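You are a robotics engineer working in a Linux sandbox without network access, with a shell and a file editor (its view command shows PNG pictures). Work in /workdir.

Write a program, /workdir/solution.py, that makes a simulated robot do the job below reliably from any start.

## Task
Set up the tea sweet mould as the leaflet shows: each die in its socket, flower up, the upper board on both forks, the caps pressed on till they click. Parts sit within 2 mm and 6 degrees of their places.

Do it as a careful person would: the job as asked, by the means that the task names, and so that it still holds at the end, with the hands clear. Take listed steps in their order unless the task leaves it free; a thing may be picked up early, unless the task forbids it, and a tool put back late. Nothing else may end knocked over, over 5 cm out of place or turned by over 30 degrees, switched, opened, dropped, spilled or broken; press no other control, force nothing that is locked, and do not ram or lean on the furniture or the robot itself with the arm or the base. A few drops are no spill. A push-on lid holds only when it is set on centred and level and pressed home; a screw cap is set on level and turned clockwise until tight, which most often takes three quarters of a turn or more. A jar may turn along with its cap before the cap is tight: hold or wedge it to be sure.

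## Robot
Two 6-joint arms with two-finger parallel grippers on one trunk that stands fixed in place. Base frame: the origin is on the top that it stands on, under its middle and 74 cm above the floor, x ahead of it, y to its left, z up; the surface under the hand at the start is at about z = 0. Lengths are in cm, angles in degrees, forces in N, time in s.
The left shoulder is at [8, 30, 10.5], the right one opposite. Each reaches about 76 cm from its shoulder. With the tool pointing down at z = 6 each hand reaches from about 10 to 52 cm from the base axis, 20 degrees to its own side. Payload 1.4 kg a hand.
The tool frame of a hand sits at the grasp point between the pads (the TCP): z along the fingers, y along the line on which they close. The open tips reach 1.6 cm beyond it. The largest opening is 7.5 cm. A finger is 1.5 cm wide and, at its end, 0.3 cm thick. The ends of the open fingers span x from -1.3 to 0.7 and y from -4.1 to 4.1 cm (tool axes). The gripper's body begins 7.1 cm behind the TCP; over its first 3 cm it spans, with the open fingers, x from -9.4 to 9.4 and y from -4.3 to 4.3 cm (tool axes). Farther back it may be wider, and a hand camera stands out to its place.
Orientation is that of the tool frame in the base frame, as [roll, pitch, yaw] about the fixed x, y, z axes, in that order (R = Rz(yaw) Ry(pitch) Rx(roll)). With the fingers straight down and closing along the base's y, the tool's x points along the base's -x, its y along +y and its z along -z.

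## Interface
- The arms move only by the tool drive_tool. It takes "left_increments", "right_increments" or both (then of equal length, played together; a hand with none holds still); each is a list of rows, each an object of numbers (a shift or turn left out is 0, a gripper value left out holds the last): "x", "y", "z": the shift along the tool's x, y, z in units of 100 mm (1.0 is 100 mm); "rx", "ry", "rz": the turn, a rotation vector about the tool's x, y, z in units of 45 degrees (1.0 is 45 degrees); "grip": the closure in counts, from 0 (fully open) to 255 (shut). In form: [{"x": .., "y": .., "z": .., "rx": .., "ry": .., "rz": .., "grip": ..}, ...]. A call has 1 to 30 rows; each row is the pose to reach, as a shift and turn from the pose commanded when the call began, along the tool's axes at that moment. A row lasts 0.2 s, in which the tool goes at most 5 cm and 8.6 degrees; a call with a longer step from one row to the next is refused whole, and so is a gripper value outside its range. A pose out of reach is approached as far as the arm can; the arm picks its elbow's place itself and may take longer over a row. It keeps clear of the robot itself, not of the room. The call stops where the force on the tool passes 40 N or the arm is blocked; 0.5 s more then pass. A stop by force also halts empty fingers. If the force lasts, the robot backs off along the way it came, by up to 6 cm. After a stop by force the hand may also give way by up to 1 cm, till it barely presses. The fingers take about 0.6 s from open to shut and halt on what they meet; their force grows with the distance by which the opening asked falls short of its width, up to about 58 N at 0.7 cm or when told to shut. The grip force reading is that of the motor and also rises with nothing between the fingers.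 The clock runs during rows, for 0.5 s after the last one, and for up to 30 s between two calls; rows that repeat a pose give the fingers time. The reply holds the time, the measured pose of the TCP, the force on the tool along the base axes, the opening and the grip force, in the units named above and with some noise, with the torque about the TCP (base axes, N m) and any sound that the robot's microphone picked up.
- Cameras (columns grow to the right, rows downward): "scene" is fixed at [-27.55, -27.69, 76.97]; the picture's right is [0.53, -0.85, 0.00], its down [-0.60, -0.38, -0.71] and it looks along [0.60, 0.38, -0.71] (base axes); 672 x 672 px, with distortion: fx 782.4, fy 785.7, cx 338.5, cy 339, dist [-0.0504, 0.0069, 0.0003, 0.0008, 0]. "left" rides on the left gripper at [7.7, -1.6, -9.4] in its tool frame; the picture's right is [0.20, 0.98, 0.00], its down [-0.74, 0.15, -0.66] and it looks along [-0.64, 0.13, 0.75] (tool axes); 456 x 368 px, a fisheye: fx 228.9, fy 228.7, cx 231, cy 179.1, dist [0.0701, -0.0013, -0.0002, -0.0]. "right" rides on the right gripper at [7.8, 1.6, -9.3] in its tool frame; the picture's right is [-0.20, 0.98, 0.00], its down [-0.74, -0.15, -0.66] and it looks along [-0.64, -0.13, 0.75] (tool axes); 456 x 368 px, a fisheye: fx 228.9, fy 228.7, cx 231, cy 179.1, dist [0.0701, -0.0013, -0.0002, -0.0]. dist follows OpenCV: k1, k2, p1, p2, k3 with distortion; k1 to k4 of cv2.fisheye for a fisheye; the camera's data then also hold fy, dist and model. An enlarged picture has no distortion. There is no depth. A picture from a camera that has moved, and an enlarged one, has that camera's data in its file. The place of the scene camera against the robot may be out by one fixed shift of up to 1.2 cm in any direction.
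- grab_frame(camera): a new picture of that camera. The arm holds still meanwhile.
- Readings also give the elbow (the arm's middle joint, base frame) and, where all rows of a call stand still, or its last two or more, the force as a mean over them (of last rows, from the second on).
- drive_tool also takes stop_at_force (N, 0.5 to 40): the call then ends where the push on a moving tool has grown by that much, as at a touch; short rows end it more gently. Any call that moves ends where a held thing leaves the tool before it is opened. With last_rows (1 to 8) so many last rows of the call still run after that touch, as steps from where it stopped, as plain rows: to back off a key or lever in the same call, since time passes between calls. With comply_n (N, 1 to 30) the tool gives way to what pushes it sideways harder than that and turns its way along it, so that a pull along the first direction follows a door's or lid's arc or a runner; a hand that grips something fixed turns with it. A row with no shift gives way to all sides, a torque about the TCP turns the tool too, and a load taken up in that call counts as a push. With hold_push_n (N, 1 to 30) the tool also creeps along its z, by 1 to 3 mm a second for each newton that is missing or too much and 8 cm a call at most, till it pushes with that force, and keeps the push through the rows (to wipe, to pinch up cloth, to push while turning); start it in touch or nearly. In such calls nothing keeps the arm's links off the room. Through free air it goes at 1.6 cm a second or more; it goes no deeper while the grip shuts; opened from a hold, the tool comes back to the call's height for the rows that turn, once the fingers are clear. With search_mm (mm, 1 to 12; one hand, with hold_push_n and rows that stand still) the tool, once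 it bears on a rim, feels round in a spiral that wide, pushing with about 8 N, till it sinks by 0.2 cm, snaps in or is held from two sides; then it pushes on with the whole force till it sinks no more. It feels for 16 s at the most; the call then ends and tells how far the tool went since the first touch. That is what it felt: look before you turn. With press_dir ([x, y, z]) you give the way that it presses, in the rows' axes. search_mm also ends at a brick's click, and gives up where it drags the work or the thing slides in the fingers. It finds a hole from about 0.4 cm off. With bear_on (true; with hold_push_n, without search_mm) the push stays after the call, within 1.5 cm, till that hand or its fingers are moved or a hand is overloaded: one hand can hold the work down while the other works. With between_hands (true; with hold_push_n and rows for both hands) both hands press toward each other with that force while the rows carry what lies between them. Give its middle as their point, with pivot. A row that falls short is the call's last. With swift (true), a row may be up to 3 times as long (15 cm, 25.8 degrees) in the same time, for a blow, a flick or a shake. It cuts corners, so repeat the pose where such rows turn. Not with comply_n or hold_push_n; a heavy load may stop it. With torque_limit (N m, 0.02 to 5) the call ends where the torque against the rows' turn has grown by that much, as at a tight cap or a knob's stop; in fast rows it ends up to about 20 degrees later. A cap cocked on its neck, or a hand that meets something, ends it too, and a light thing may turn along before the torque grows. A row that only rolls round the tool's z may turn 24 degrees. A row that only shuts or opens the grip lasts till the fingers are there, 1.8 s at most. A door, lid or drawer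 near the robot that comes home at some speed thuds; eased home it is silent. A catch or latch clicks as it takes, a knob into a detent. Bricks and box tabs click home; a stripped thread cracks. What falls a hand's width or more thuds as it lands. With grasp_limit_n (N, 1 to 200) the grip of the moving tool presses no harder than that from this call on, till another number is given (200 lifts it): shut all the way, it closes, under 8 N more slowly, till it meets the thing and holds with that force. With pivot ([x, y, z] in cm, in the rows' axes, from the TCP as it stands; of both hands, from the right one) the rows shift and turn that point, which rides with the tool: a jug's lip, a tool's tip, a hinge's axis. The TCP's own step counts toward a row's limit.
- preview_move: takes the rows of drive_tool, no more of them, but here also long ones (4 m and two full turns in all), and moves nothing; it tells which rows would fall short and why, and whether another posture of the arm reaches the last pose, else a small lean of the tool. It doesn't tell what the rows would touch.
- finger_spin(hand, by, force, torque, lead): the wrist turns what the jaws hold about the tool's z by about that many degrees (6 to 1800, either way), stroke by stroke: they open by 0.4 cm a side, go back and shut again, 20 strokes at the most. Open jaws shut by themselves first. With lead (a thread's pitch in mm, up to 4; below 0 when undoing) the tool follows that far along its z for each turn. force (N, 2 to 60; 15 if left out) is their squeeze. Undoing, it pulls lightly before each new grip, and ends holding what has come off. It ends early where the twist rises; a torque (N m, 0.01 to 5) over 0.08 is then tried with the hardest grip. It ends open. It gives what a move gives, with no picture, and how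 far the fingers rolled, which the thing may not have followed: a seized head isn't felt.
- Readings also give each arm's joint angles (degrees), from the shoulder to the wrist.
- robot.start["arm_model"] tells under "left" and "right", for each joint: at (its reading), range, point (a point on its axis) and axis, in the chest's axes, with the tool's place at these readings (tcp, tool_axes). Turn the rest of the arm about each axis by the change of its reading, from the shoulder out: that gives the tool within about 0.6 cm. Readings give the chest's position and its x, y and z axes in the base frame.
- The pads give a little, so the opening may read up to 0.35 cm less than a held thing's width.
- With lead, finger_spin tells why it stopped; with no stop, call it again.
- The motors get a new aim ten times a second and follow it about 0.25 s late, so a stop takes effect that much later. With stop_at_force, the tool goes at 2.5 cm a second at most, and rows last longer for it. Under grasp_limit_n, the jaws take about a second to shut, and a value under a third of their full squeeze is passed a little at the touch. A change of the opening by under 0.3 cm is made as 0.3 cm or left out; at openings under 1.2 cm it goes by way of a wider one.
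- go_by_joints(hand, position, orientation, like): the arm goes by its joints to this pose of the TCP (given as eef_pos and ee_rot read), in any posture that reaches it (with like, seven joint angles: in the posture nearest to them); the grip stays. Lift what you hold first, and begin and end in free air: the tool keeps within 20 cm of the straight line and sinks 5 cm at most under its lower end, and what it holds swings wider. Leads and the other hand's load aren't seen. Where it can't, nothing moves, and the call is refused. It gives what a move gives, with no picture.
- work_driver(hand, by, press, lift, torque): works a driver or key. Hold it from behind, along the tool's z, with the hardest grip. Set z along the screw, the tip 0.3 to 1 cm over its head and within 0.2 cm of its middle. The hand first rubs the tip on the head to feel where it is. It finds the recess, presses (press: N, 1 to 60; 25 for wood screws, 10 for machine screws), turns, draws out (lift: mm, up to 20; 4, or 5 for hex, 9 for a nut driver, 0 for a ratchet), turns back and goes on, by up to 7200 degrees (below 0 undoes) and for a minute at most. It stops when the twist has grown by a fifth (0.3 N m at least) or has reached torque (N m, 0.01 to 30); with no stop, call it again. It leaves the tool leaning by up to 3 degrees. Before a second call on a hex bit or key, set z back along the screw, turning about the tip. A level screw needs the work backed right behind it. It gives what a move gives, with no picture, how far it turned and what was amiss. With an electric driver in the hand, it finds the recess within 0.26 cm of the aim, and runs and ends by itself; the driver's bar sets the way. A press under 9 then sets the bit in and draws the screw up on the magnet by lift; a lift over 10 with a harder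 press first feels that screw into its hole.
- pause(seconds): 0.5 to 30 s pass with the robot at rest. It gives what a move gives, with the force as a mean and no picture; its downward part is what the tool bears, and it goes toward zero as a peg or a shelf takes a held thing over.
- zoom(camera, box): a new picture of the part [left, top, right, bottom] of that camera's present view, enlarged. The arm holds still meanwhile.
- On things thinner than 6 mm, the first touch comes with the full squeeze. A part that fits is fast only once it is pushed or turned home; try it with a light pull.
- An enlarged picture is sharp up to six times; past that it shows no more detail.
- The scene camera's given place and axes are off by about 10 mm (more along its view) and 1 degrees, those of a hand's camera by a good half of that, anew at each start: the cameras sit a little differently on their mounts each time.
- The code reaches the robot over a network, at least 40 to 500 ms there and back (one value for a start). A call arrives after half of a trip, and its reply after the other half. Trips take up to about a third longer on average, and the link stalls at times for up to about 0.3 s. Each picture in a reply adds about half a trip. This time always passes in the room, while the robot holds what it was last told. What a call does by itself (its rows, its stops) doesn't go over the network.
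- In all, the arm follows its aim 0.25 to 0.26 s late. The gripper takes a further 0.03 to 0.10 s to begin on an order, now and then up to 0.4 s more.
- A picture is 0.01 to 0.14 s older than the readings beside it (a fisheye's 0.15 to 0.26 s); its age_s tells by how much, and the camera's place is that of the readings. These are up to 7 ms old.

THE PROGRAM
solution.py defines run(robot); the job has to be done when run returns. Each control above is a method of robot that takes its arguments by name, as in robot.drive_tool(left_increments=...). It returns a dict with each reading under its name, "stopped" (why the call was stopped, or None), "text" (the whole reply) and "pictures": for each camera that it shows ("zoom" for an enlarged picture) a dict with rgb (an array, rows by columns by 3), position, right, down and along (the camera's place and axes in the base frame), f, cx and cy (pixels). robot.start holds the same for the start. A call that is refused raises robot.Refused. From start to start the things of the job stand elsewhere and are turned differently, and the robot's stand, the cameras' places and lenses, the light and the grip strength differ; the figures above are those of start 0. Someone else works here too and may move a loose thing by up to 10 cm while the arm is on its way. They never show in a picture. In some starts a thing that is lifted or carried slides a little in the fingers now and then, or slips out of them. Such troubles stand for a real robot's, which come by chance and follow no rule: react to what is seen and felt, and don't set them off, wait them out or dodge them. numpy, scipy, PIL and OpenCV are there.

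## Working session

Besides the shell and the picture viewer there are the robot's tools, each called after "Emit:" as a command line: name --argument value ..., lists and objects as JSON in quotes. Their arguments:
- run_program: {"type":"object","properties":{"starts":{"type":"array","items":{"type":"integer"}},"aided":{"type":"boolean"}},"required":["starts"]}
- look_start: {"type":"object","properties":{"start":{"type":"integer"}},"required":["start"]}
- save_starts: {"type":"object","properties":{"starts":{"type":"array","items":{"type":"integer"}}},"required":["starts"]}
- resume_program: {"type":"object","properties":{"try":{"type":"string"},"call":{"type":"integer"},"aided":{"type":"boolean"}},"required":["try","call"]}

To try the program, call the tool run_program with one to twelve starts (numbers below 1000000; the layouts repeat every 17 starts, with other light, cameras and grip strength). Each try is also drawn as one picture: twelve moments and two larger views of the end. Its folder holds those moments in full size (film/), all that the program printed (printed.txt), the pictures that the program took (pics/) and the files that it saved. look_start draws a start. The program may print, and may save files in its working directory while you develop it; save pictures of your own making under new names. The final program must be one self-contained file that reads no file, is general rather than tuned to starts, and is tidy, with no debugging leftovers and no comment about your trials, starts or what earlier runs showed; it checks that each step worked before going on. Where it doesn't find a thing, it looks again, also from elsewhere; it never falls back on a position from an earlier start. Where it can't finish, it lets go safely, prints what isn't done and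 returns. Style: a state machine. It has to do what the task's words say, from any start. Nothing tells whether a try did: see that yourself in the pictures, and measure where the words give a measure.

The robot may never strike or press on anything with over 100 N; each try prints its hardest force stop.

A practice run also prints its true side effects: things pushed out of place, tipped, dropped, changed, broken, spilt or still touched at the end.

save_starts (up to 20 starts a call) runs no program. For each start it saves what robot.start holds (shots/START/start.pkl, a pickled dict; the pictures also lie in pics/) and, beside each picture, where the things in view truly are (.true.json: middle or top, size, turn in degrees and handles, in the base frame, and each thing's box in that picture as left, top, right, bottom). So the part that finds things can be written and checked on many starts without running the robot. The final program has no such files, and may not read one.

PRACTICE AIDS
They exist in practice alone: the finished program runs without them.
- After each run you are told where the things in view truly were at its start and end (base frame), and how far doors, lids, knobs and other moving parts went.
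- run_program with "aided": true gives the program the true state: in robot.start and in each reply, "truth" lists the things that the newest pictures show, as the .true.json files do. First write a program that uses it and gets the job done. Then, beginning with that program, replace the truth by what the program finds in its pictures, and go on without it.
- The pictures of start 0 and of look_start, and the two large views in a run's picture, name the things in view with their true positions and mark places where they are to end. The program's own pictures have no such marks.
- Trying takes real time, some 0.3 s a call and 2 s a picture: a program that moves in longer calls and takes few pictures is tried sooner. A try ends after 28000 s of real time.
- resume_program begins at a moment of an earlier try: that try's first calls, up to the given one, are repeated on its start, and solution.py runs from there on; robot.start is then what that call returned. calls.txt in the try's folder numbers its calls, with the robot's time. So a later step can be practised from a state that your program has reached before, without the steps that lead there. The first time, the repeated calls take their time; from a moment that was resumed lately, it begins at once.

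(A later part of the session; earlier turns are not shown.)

View /tmp/m0.png

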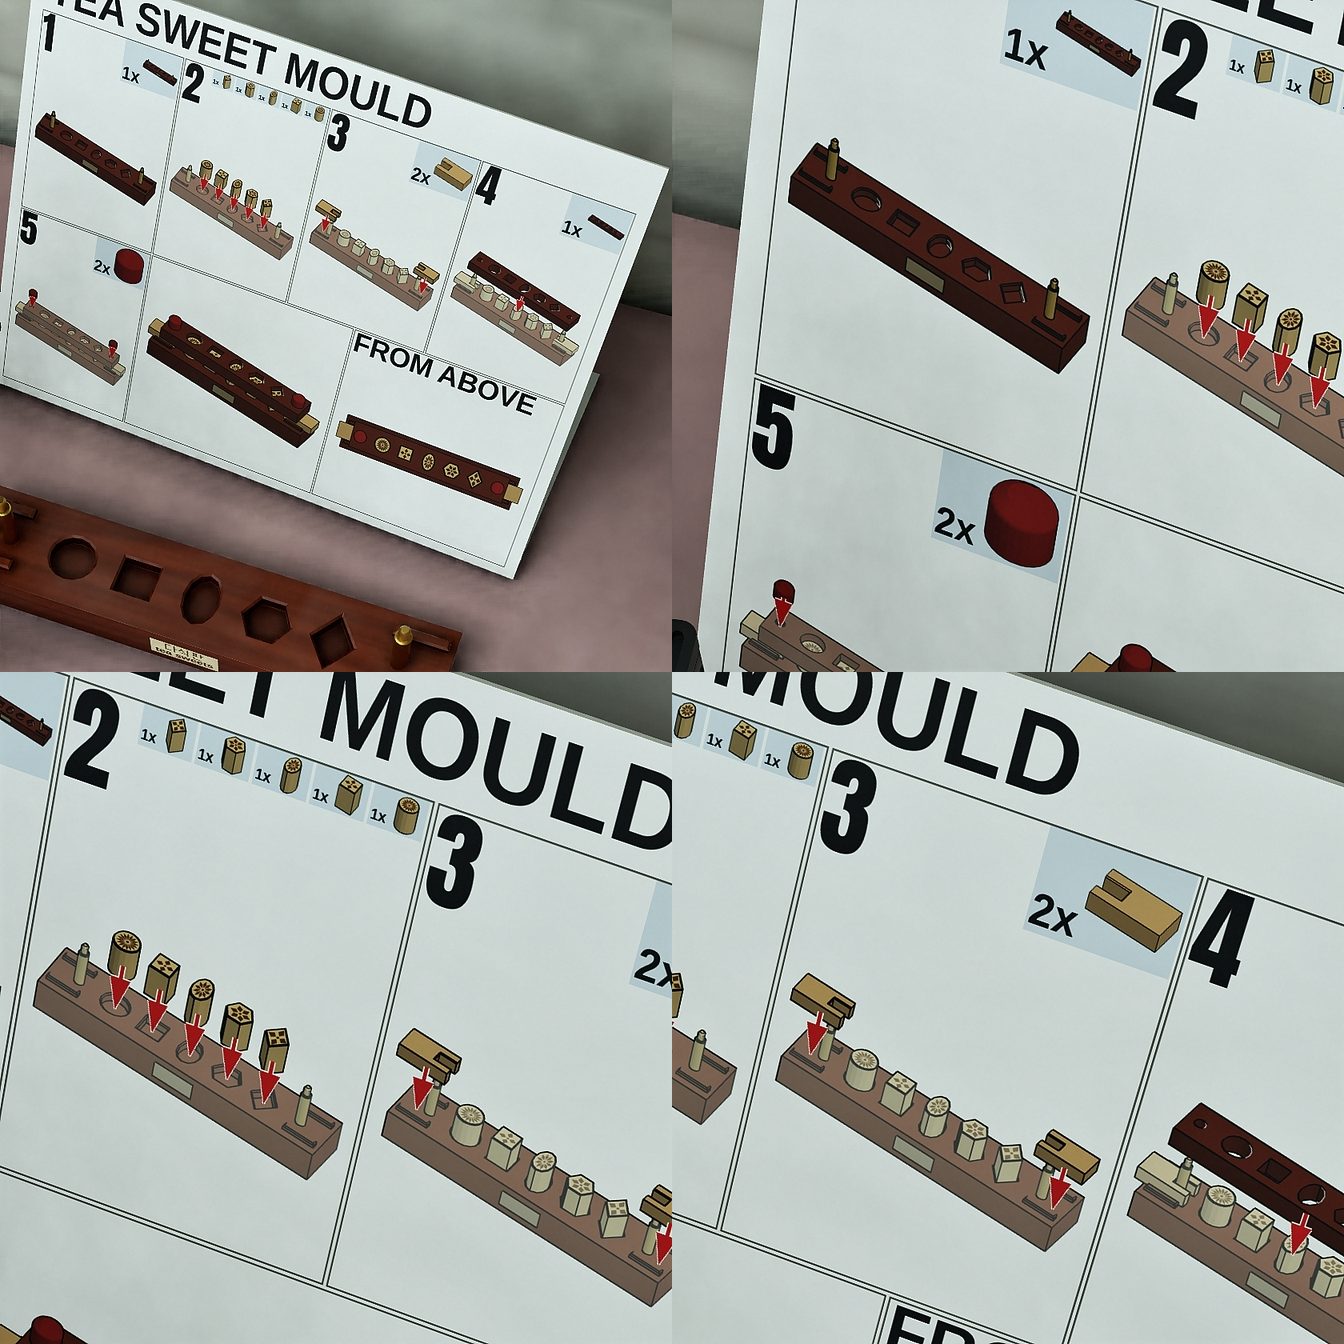

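View /tmp/m1.png

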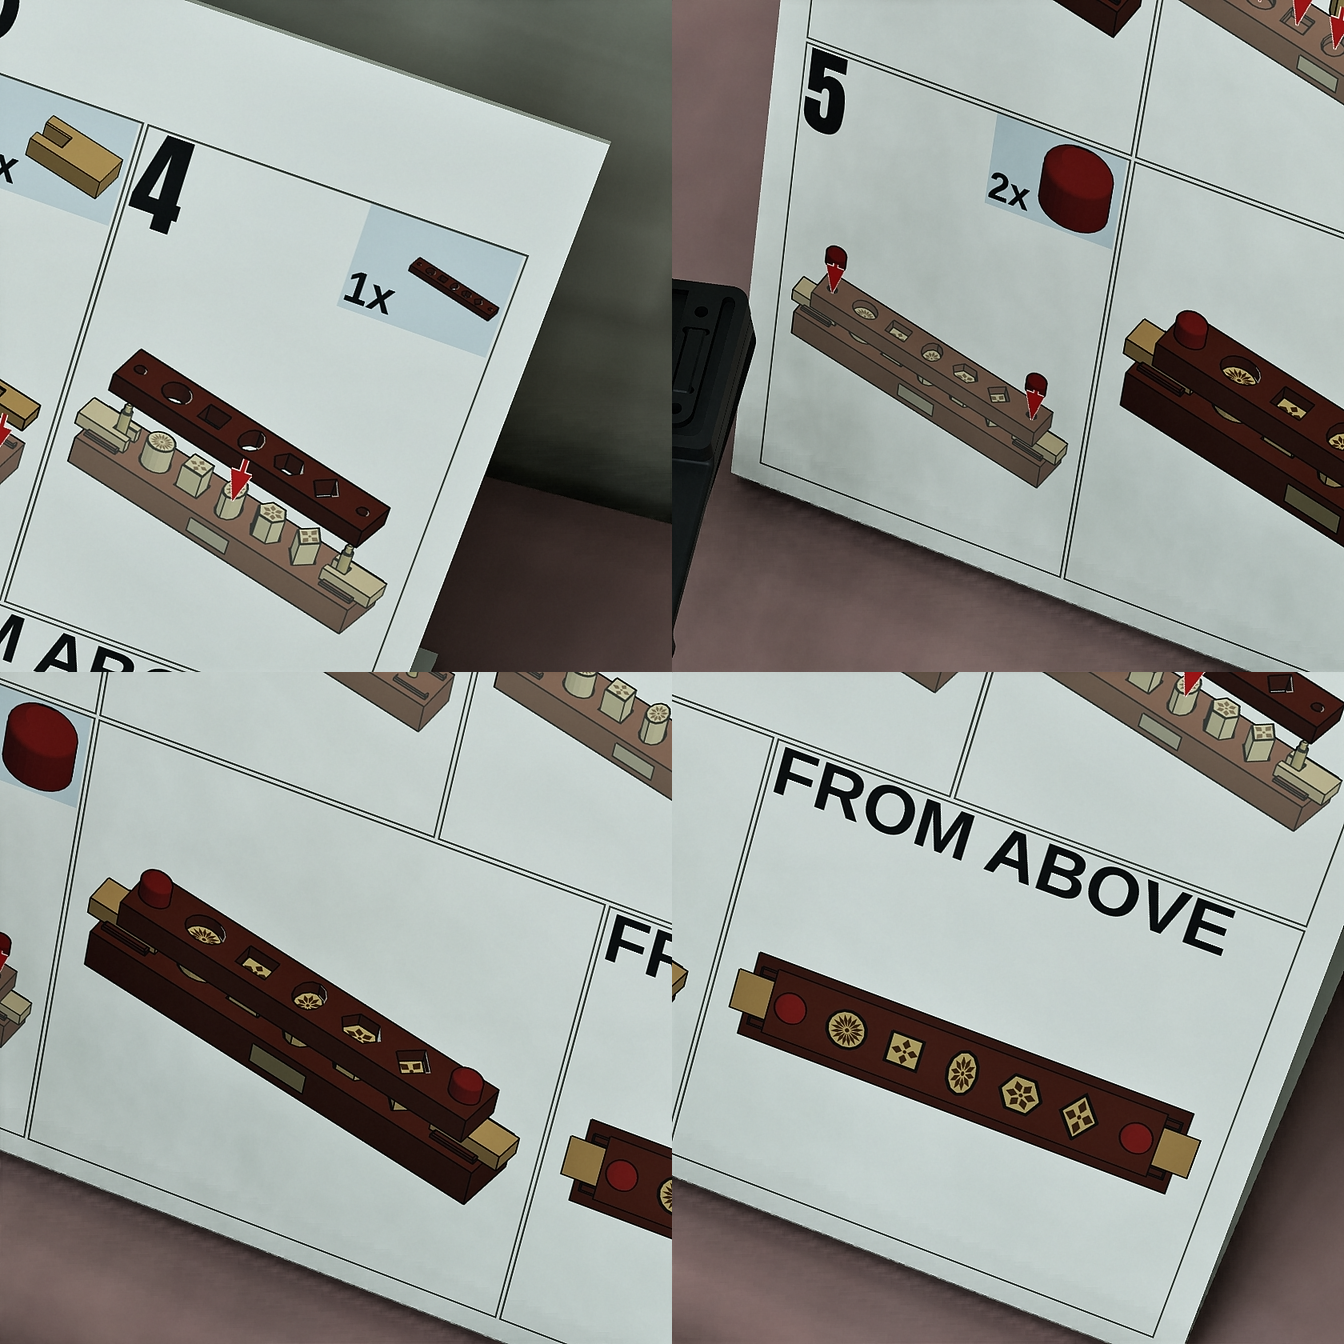

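View /tmp/m2.png

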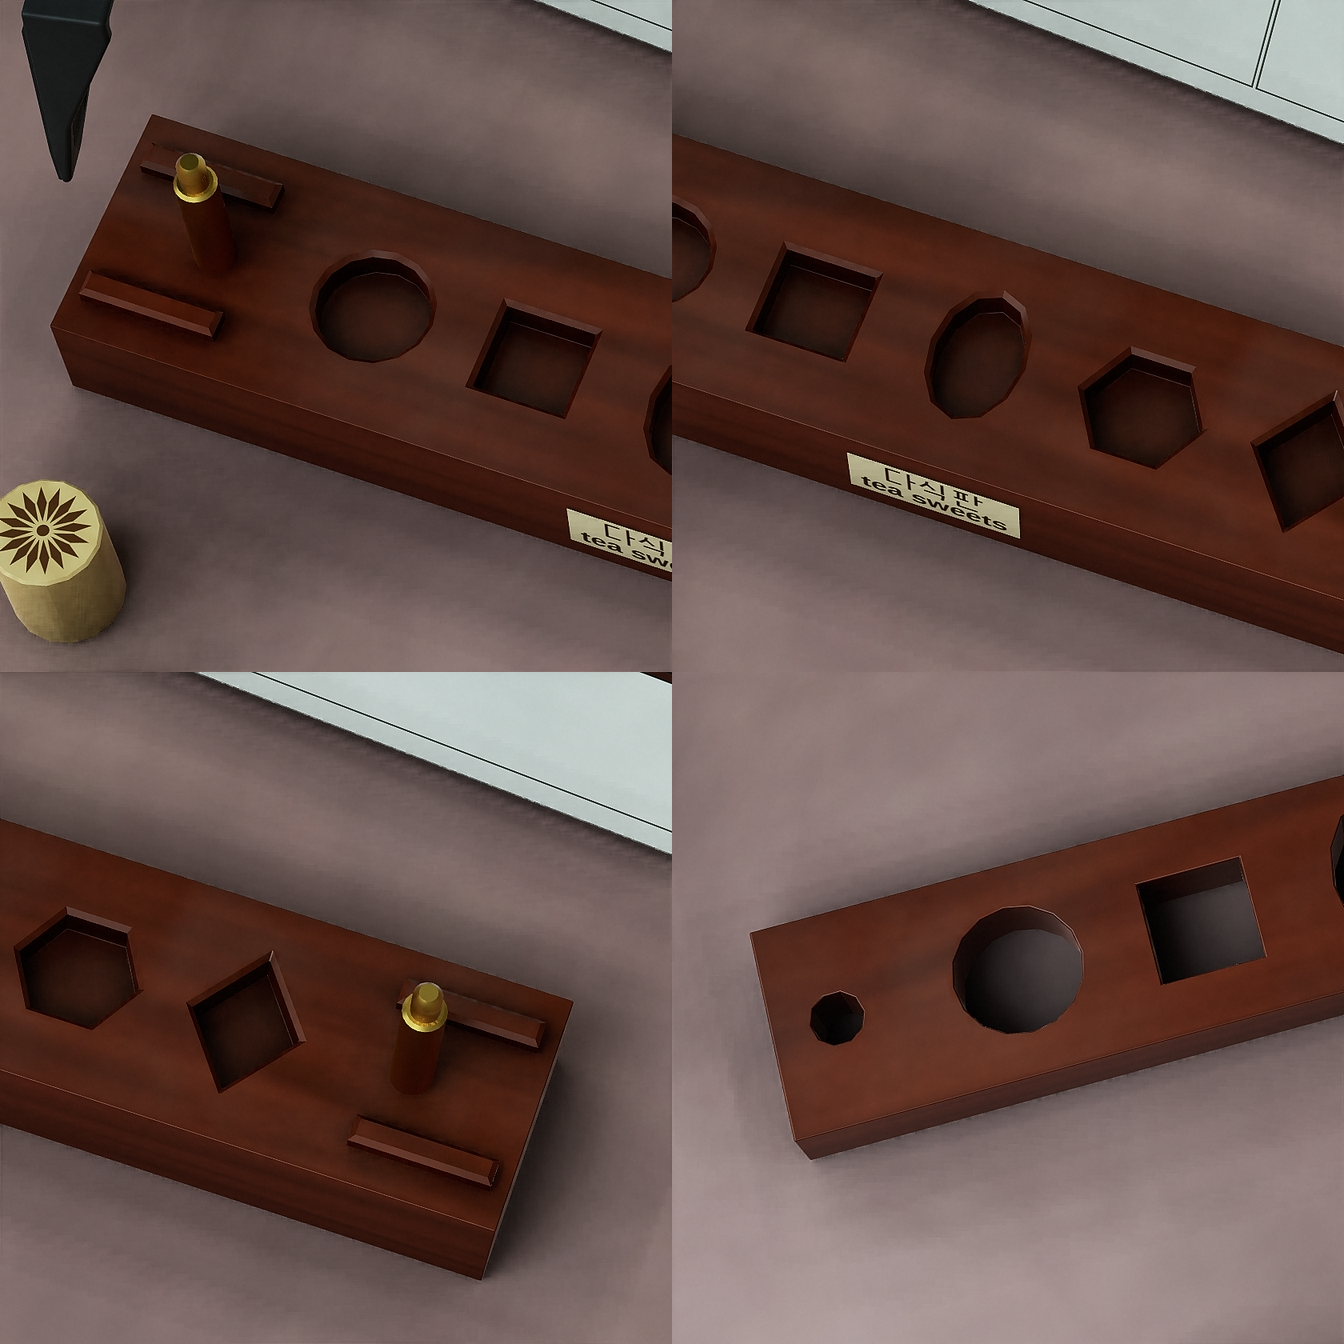

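View /tmp/m3.png

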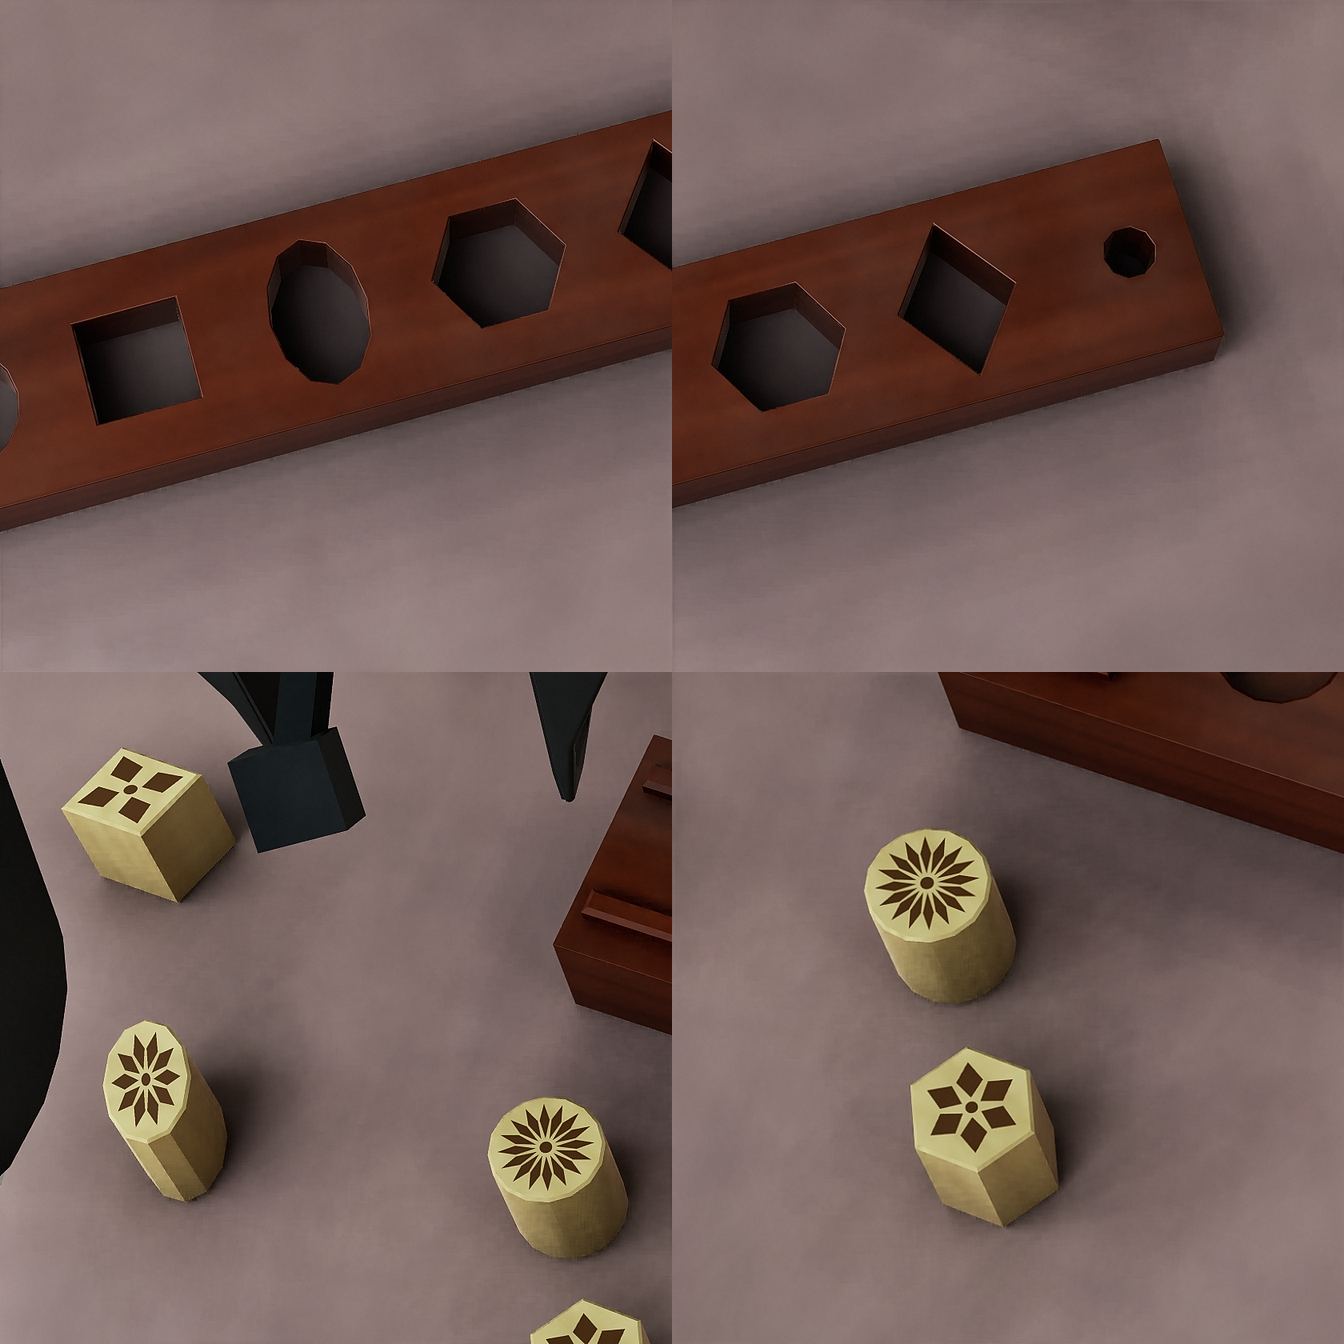

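View /tmp/m4.png

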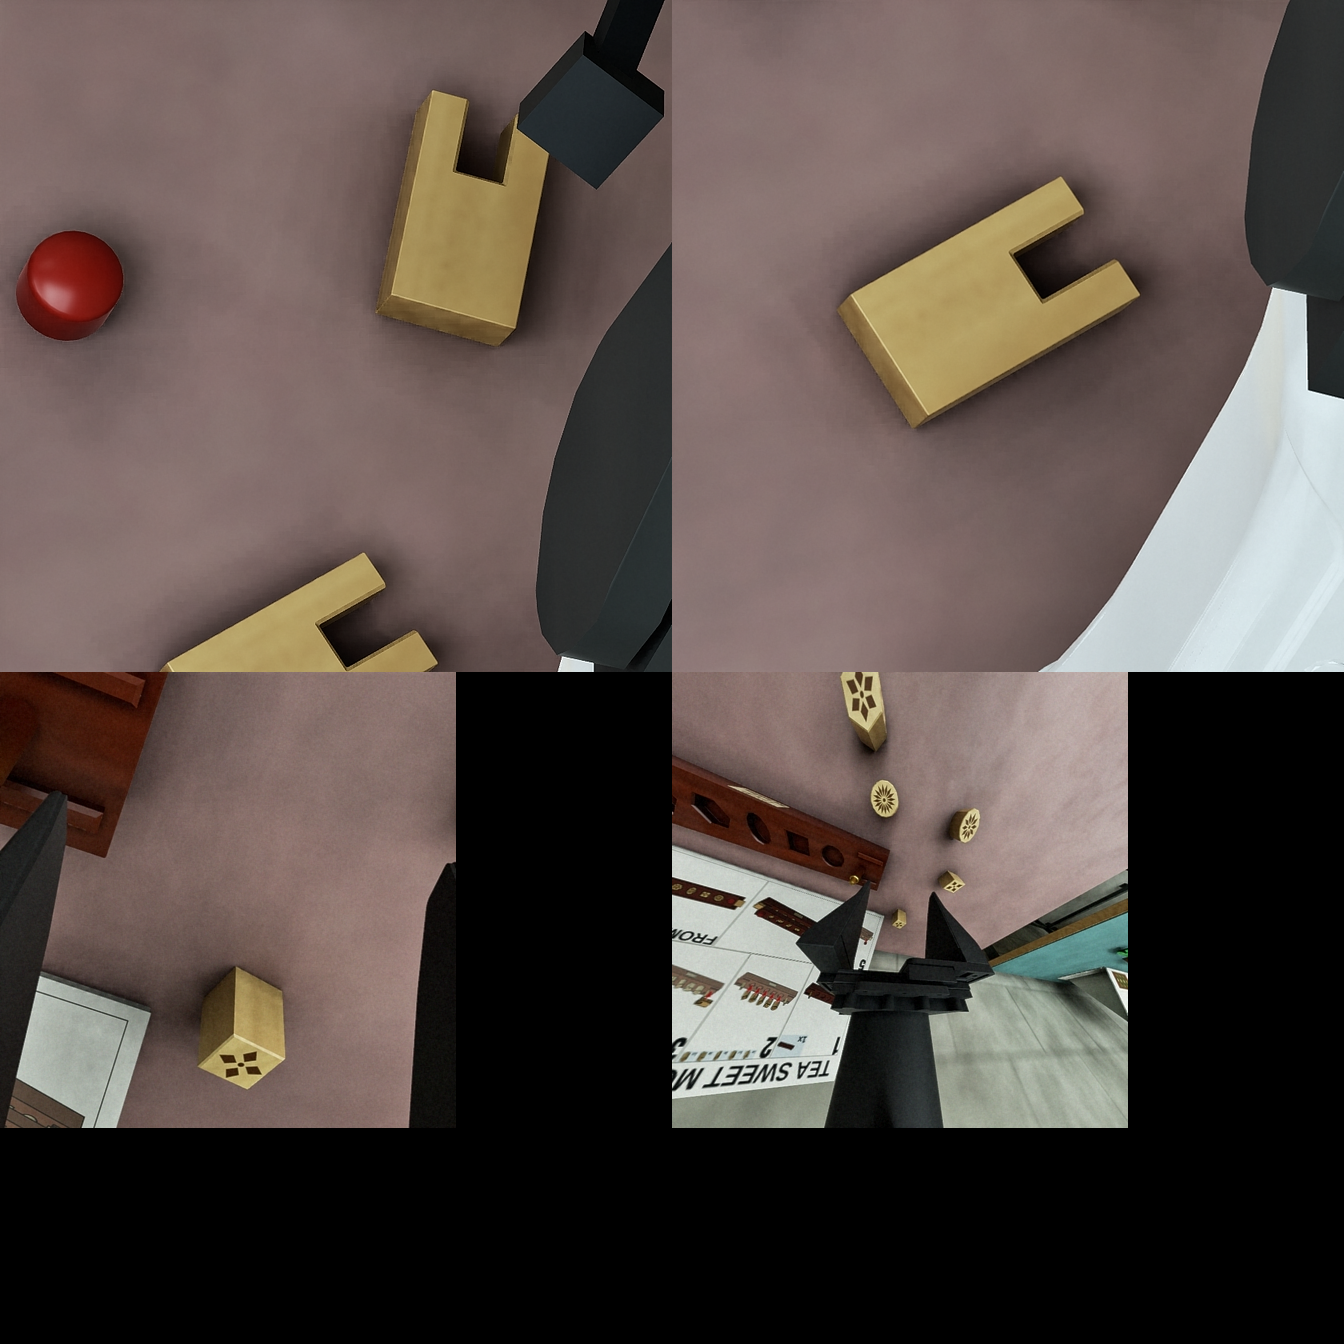

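View /workdir/runs/002_start3/pics/000_scene.png

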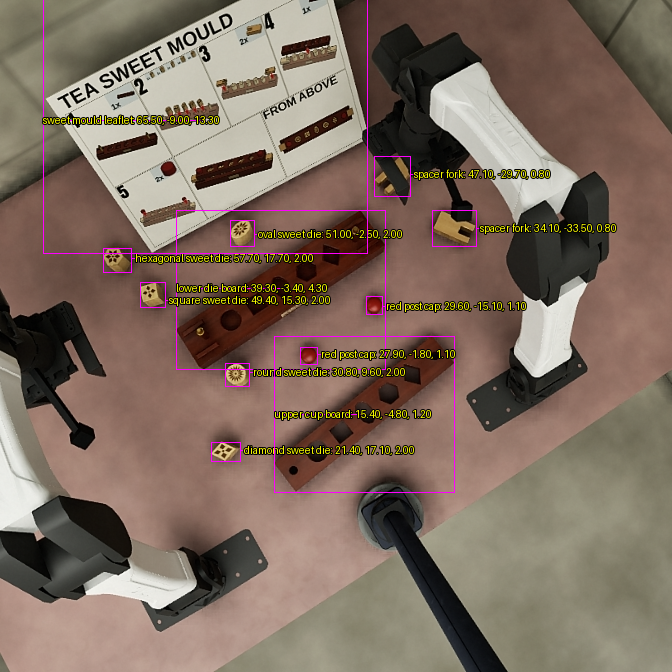

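```bash
mkdir -p /workdir/dev; cd /workdir; cat > dev/kin0.py <<'EOF'
import pickle, numpy as np
from scipy.spatial.transform import Rotation as Rot
np.set_printoptions(precision=3,suppress=True,linewidth=160)
for s in [0,1,6,9,14]:
    st=pickle.load(open(f'shots/{s}/start.pkl','rb'))
    for h in ['left','right']:
        m=st['arm_model'][h]
        idx=[0,1,3,4,5,6]
        at=np.radians(m['at'])[idx]; P=np.array(m['point'])[idx]+[0,0,10.5]; A=np.array(m['axis'])[idx]
        # go to zero
        T=np.eye(4); pts=[];axs=[]
        for i in range(6):
            pts.append(T[:3,:3]@P[i]+T[:3,3]); axs.append(T[:3,:3]@A[i])
            R=Rot.from_rotvec(A[i]/np.linalg.norm(A[i])*(-at[i]+(np.pi/2 if i==4 else 0))).as_matrix()
            M=np.eye(4);M[:3,:3]=R;M[:3,3]=P[i]-R@P[i]
            T=T@M
        tcp=T[:3,:3]@(np.array(m['tcp'])+[0,0,10.5])+T[:3,3]
        if s in(0,6):
            print(s,h);print(np.c_[np.array(pts),np.array(axs)]);print(tcp);print(T[:3,:3]@np.array(m['tool_axes']).T)
        print(s,h,st[h+'_eef_pos'],st[h+'_ee_rot'],st[h+'_joint angles'])
        p=st['pictures'][h]
        R=Rot.from_euler('xyz',st[h+'_ee_rot'],degrees=True).as_matrix()
        print('   cam',R.T@(p['position']-st[h+'_eef_pos']),R.T@p['right'],R.T@p['along'],p['f'],p['cx'],p['cy'],p['dist'],p['rgb'].shape)
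EOF
python3 dev/kin0.py
```

```text
0 left
[[ 6.    30.     6.41   0.     0.    -1.   ]
 [ 8.    29.995 10.5    0.     1.     0.   ]
 [ 7.999 30.002 36.903  0.     1.     0.   ]
 [ 1.993 29.996 61.398  0.     1.     0.   ]
 [-1.964 30.005 68.797 -1.     0.    -0.   ]
 [ 1.992 30.005 72.33   0.    -0.    -1.   ]]
[ 6.383 30.002 85.433]
[[ 1. -0. -0.]
 [-0.  1.  0.]
 [ 0. -0.  1.]]
0 left [39.58, 29.67, 11.69] [-179.8, -1.0, 179.9] [0.4, 25.1, 0.0, 75.8, 80.1, 89.8, 0.3]
   cam [ 7.581 -1.516 -9.324] [0.202 0.979 0.001] [-0.642  0.132  0.755] 228.9 231.0 179.1 [ 0.07  -0.001 -0.    -0.   ] (368, 456, 3)
0 right
[[  6.    -30.      6.41    0.      0.      1.   ]
 [  8.    -29.994  10.5    -0.      1.      0.   ]
 [  7.994 -29.995  36.901  -0.      1.     -0.   ]
 [  1.995 -30.001  61.402  -0.      1.      0.   ]
 [ -1.962 -29.997  68.805   1.      0.     -0.   ]
 [  1.991 -29.998  72.336   0.      0.      1.   ]]
[  6.389 -30.001  85.433]
[[ 1. -0.  0.]
 [ 0.  1.  0.]
 [-0. -0.  1.]]
0 right [39.62, -29.64, 12.15] [179.7, -1.6, -179.9] [0.4, 25.9, 0.0, 73.8, 81.9, 89.7, 0.3]
   cam [ 7.889  1.572 -9.235] [-0.203  0.979  0.002] [-0.643 -0.135  0.754] 228.9 231.0 179.1 [ 0.07  -0.001 -0.    -0.   ] (368, 456, 3)
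1 left [38.73, 22.09, 12.05] [-179.9, -0.8, -180.0] [11.9, 24.9, 0.0, 75.3, 80.6, 89.8, 11.9]
   cam [ 7.591 -1.526 -9.292] [ 0.204  0.979 -0.   ] [-0.642  0.134  0.754] 228.9 231.0 179.1 [ 0.07  -0.001 -0.    -0.   ] (368, 456, 3)
1 right [39.67, -29.64, 12.18] [179.7, -1.4, -179.9] [0.4, 25.9, 0.0, 73.7, 81.9, 89.7, 0.4]
   cam [ 7.866  1.592 -9.272] [-0.203  0.979  0.001] [-0.643 -0.133  0.754] 228.9 231.0 179.1 [ 0.07  -0.001 -0.    -0.   ] (368, 456, 3)
6 left
[[ 6.    30.     6.41   0.     0.    -1.   ]
 [ 8.001 29.997 10.5    0.     1.     0.   ]
 [ 7.999 30.001 36.901  0.     1.    -0.   ]
 [ 1.999 30.003 61.399  0.     1.     0.   ]
 [-1.948 30.003 68.794 -1.     0.     0.   ]
 [ 1.998 30.001 72.33  -0.    -0.    -1.   ]]
[ 6.402 30.004 85.43 ]
[[ 1.  0.  0.]
 [-0.  1.  0.]
 [-0. -0.  1.]]
6 left [20.82, 62.05, 11.65] [179.3, -0.2, -179.9] [-58.8, 22.2, 0.0, 80.0, 77.3, 90.6, -58.6]
   cam [ 7.575 -1.533 -9.333] [ 0.203  0.979 -0.001] [-0.642  0.134  0.755] 228.9 231.0 179.1 [ 0.07  -0.001 -0.    -0.   ] (368, 456, 3)
6 right
[[  6.    -30.      6.41    0.      0.      1.   ]
 [  8.    -29.995  10.5    -0.      1.      0.   ]
 [  8.004 -29.994  36.901  -0.      1.     -0.   ]
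 [  1.996 -29.998  61.392  -0.      1.     -0.   ]
 [ -1.953 -29.997  68.799   1.      0.      0.   ]
 [  1.993 -30.001  72.326  -0.      0.      1.   ]]
[  6.388 -29.995  85.425]
[[ 1. -0. -0.]
 [ 0.  1.  0.]
 [ 0. -0.  1.]]
6 right [39.68, -29.65, 12.16] [179.6, -1.4, -179.1] [0.4, 25.8, 0.0, 73.8, 81.8, 89.6, -0.4]
   cam [ 7.886  1.595 -9.259] [-0.204  0.979 -0.001] [-0.644 -0.133  0.753] 228.9 231.0 179.1 [ 0.07  -0.001 -0.    -0.   ] (368, 456, 3)
9 left [30.41, 29.75, 13.76] [180.0, -0.8, -179.9] [0.5, 4.2, 0.0, 97.5, 79.1, 90.0, 0.5]
   cam [ 7.614 -1.507 -9.345] [ 0.202  0.979 -0.001] [-0.643  0.133  0.755] 228.9 231.0 179.1 [ 0.07  -0.001 -0.    -0.   ] (368, 456, 3)
9 right [20.64, -51.9, 12.18] [-179.8, 0.1, 180.0] [-49.0, 3.7, 0.0, 101.5, 74.5, 90.0, -49.0]
   cam [ 7.904  1.588 -9.239] [-0.203  0.979  0.   ] [-0.643 -0.133  0.754] 228.9 231.0 179.1 [ 0.07  -0.001 -0.    -0.   ] (368, 456, 3)
14 left [38.69, 22.11, 13.25] [-179.9, -1.0, 180.0] [11.9, 25.2, 0.0, 72.1, 83.6, 89.7, 11.9]
   cam [ 7.614 -1.536 -9.306] [0.202 0.98  0.001] [-0.642  0.132  0.755] 228.9 231.0 179.1 [ 0.07  -0.001 -0.    -0.   ] (368, 456, 3)
14 right [18.9, -62.82, 12.14] [-179.1, -0.1, 179.9] [-62.0, 21.3, 0.0, 80.1, 77.9, 90.6, -61.9]
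   cam [ 7.879  1.581 -9.252] [-0.203  0.979  0.002] [-0.641 -0.134  0.756] 228.9 231.0 179.1 [ 0.07  -0.001 -0.    -0.   ] (368, 456, 3)
```

```bash
cd /workdir; cat > solution.py <<'EOF'
import pickle, time, numpy as np
def proj(p,X):
    d=np.array(X)-p['position']
    x,y,z=d@p['right'],d@p['down'],d@p['along']
    x/=z;y/=z;r2=x*x+y*y
    k=1+p['dist'][0]*r2+p['dist'][1]*r2*r2
    return p['cx']+p['f']*x*k,p['cy']+p['fy']*y*k
def run(robot):
    sc=robot.start['pictures']['scene']
    out=[]
    for t in robot.start['truth']:
        if 'leaflet' in t['name']: continue
        c=np.array(t['centre'],float); a=np.radians(t['yaw']); u=np.array([np.cos(a),np.sin(a),0])
        pts=[c+u*s for s in (-14,-5,5,14)] if 'board' in t['name'] else [c]
        for X in pts:
            px,py=proj(sc,X)
            l=int(np.clip(px-56,0,560));tp=int(np.clip(py-56,0,560))
            r=robot.zoom(camera='scene',box=[l,tp,l+112,tp+112])
            out.append((t,r['pictures']['zoom']))
    pickle.dump(out,open('zooms.pkl','wb'))
    t0=time.time()
    r=robot.drive_tool(left_increments=[{'z':-0.2},{'z':-0.4}])
    print(time.time()-t0, r['text'], list(r.keys()), list(r['pictures']))
    r=robot.preview_move(left_increments=[{'z':-1.0},{'z':-2.0}])
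    print(r['text'])
    r=robot.pause(seconds=0.5)
    print(r['text'])
    r=robot.go_by_joints(hand='left',position=[30,30,15],orientation=[180,0,180])
    print(r['text'])
    r=robot.grab_frame(camera='left')
    print(r['text'], list(r.keys()))
EOF
```

```text
(no output)
```

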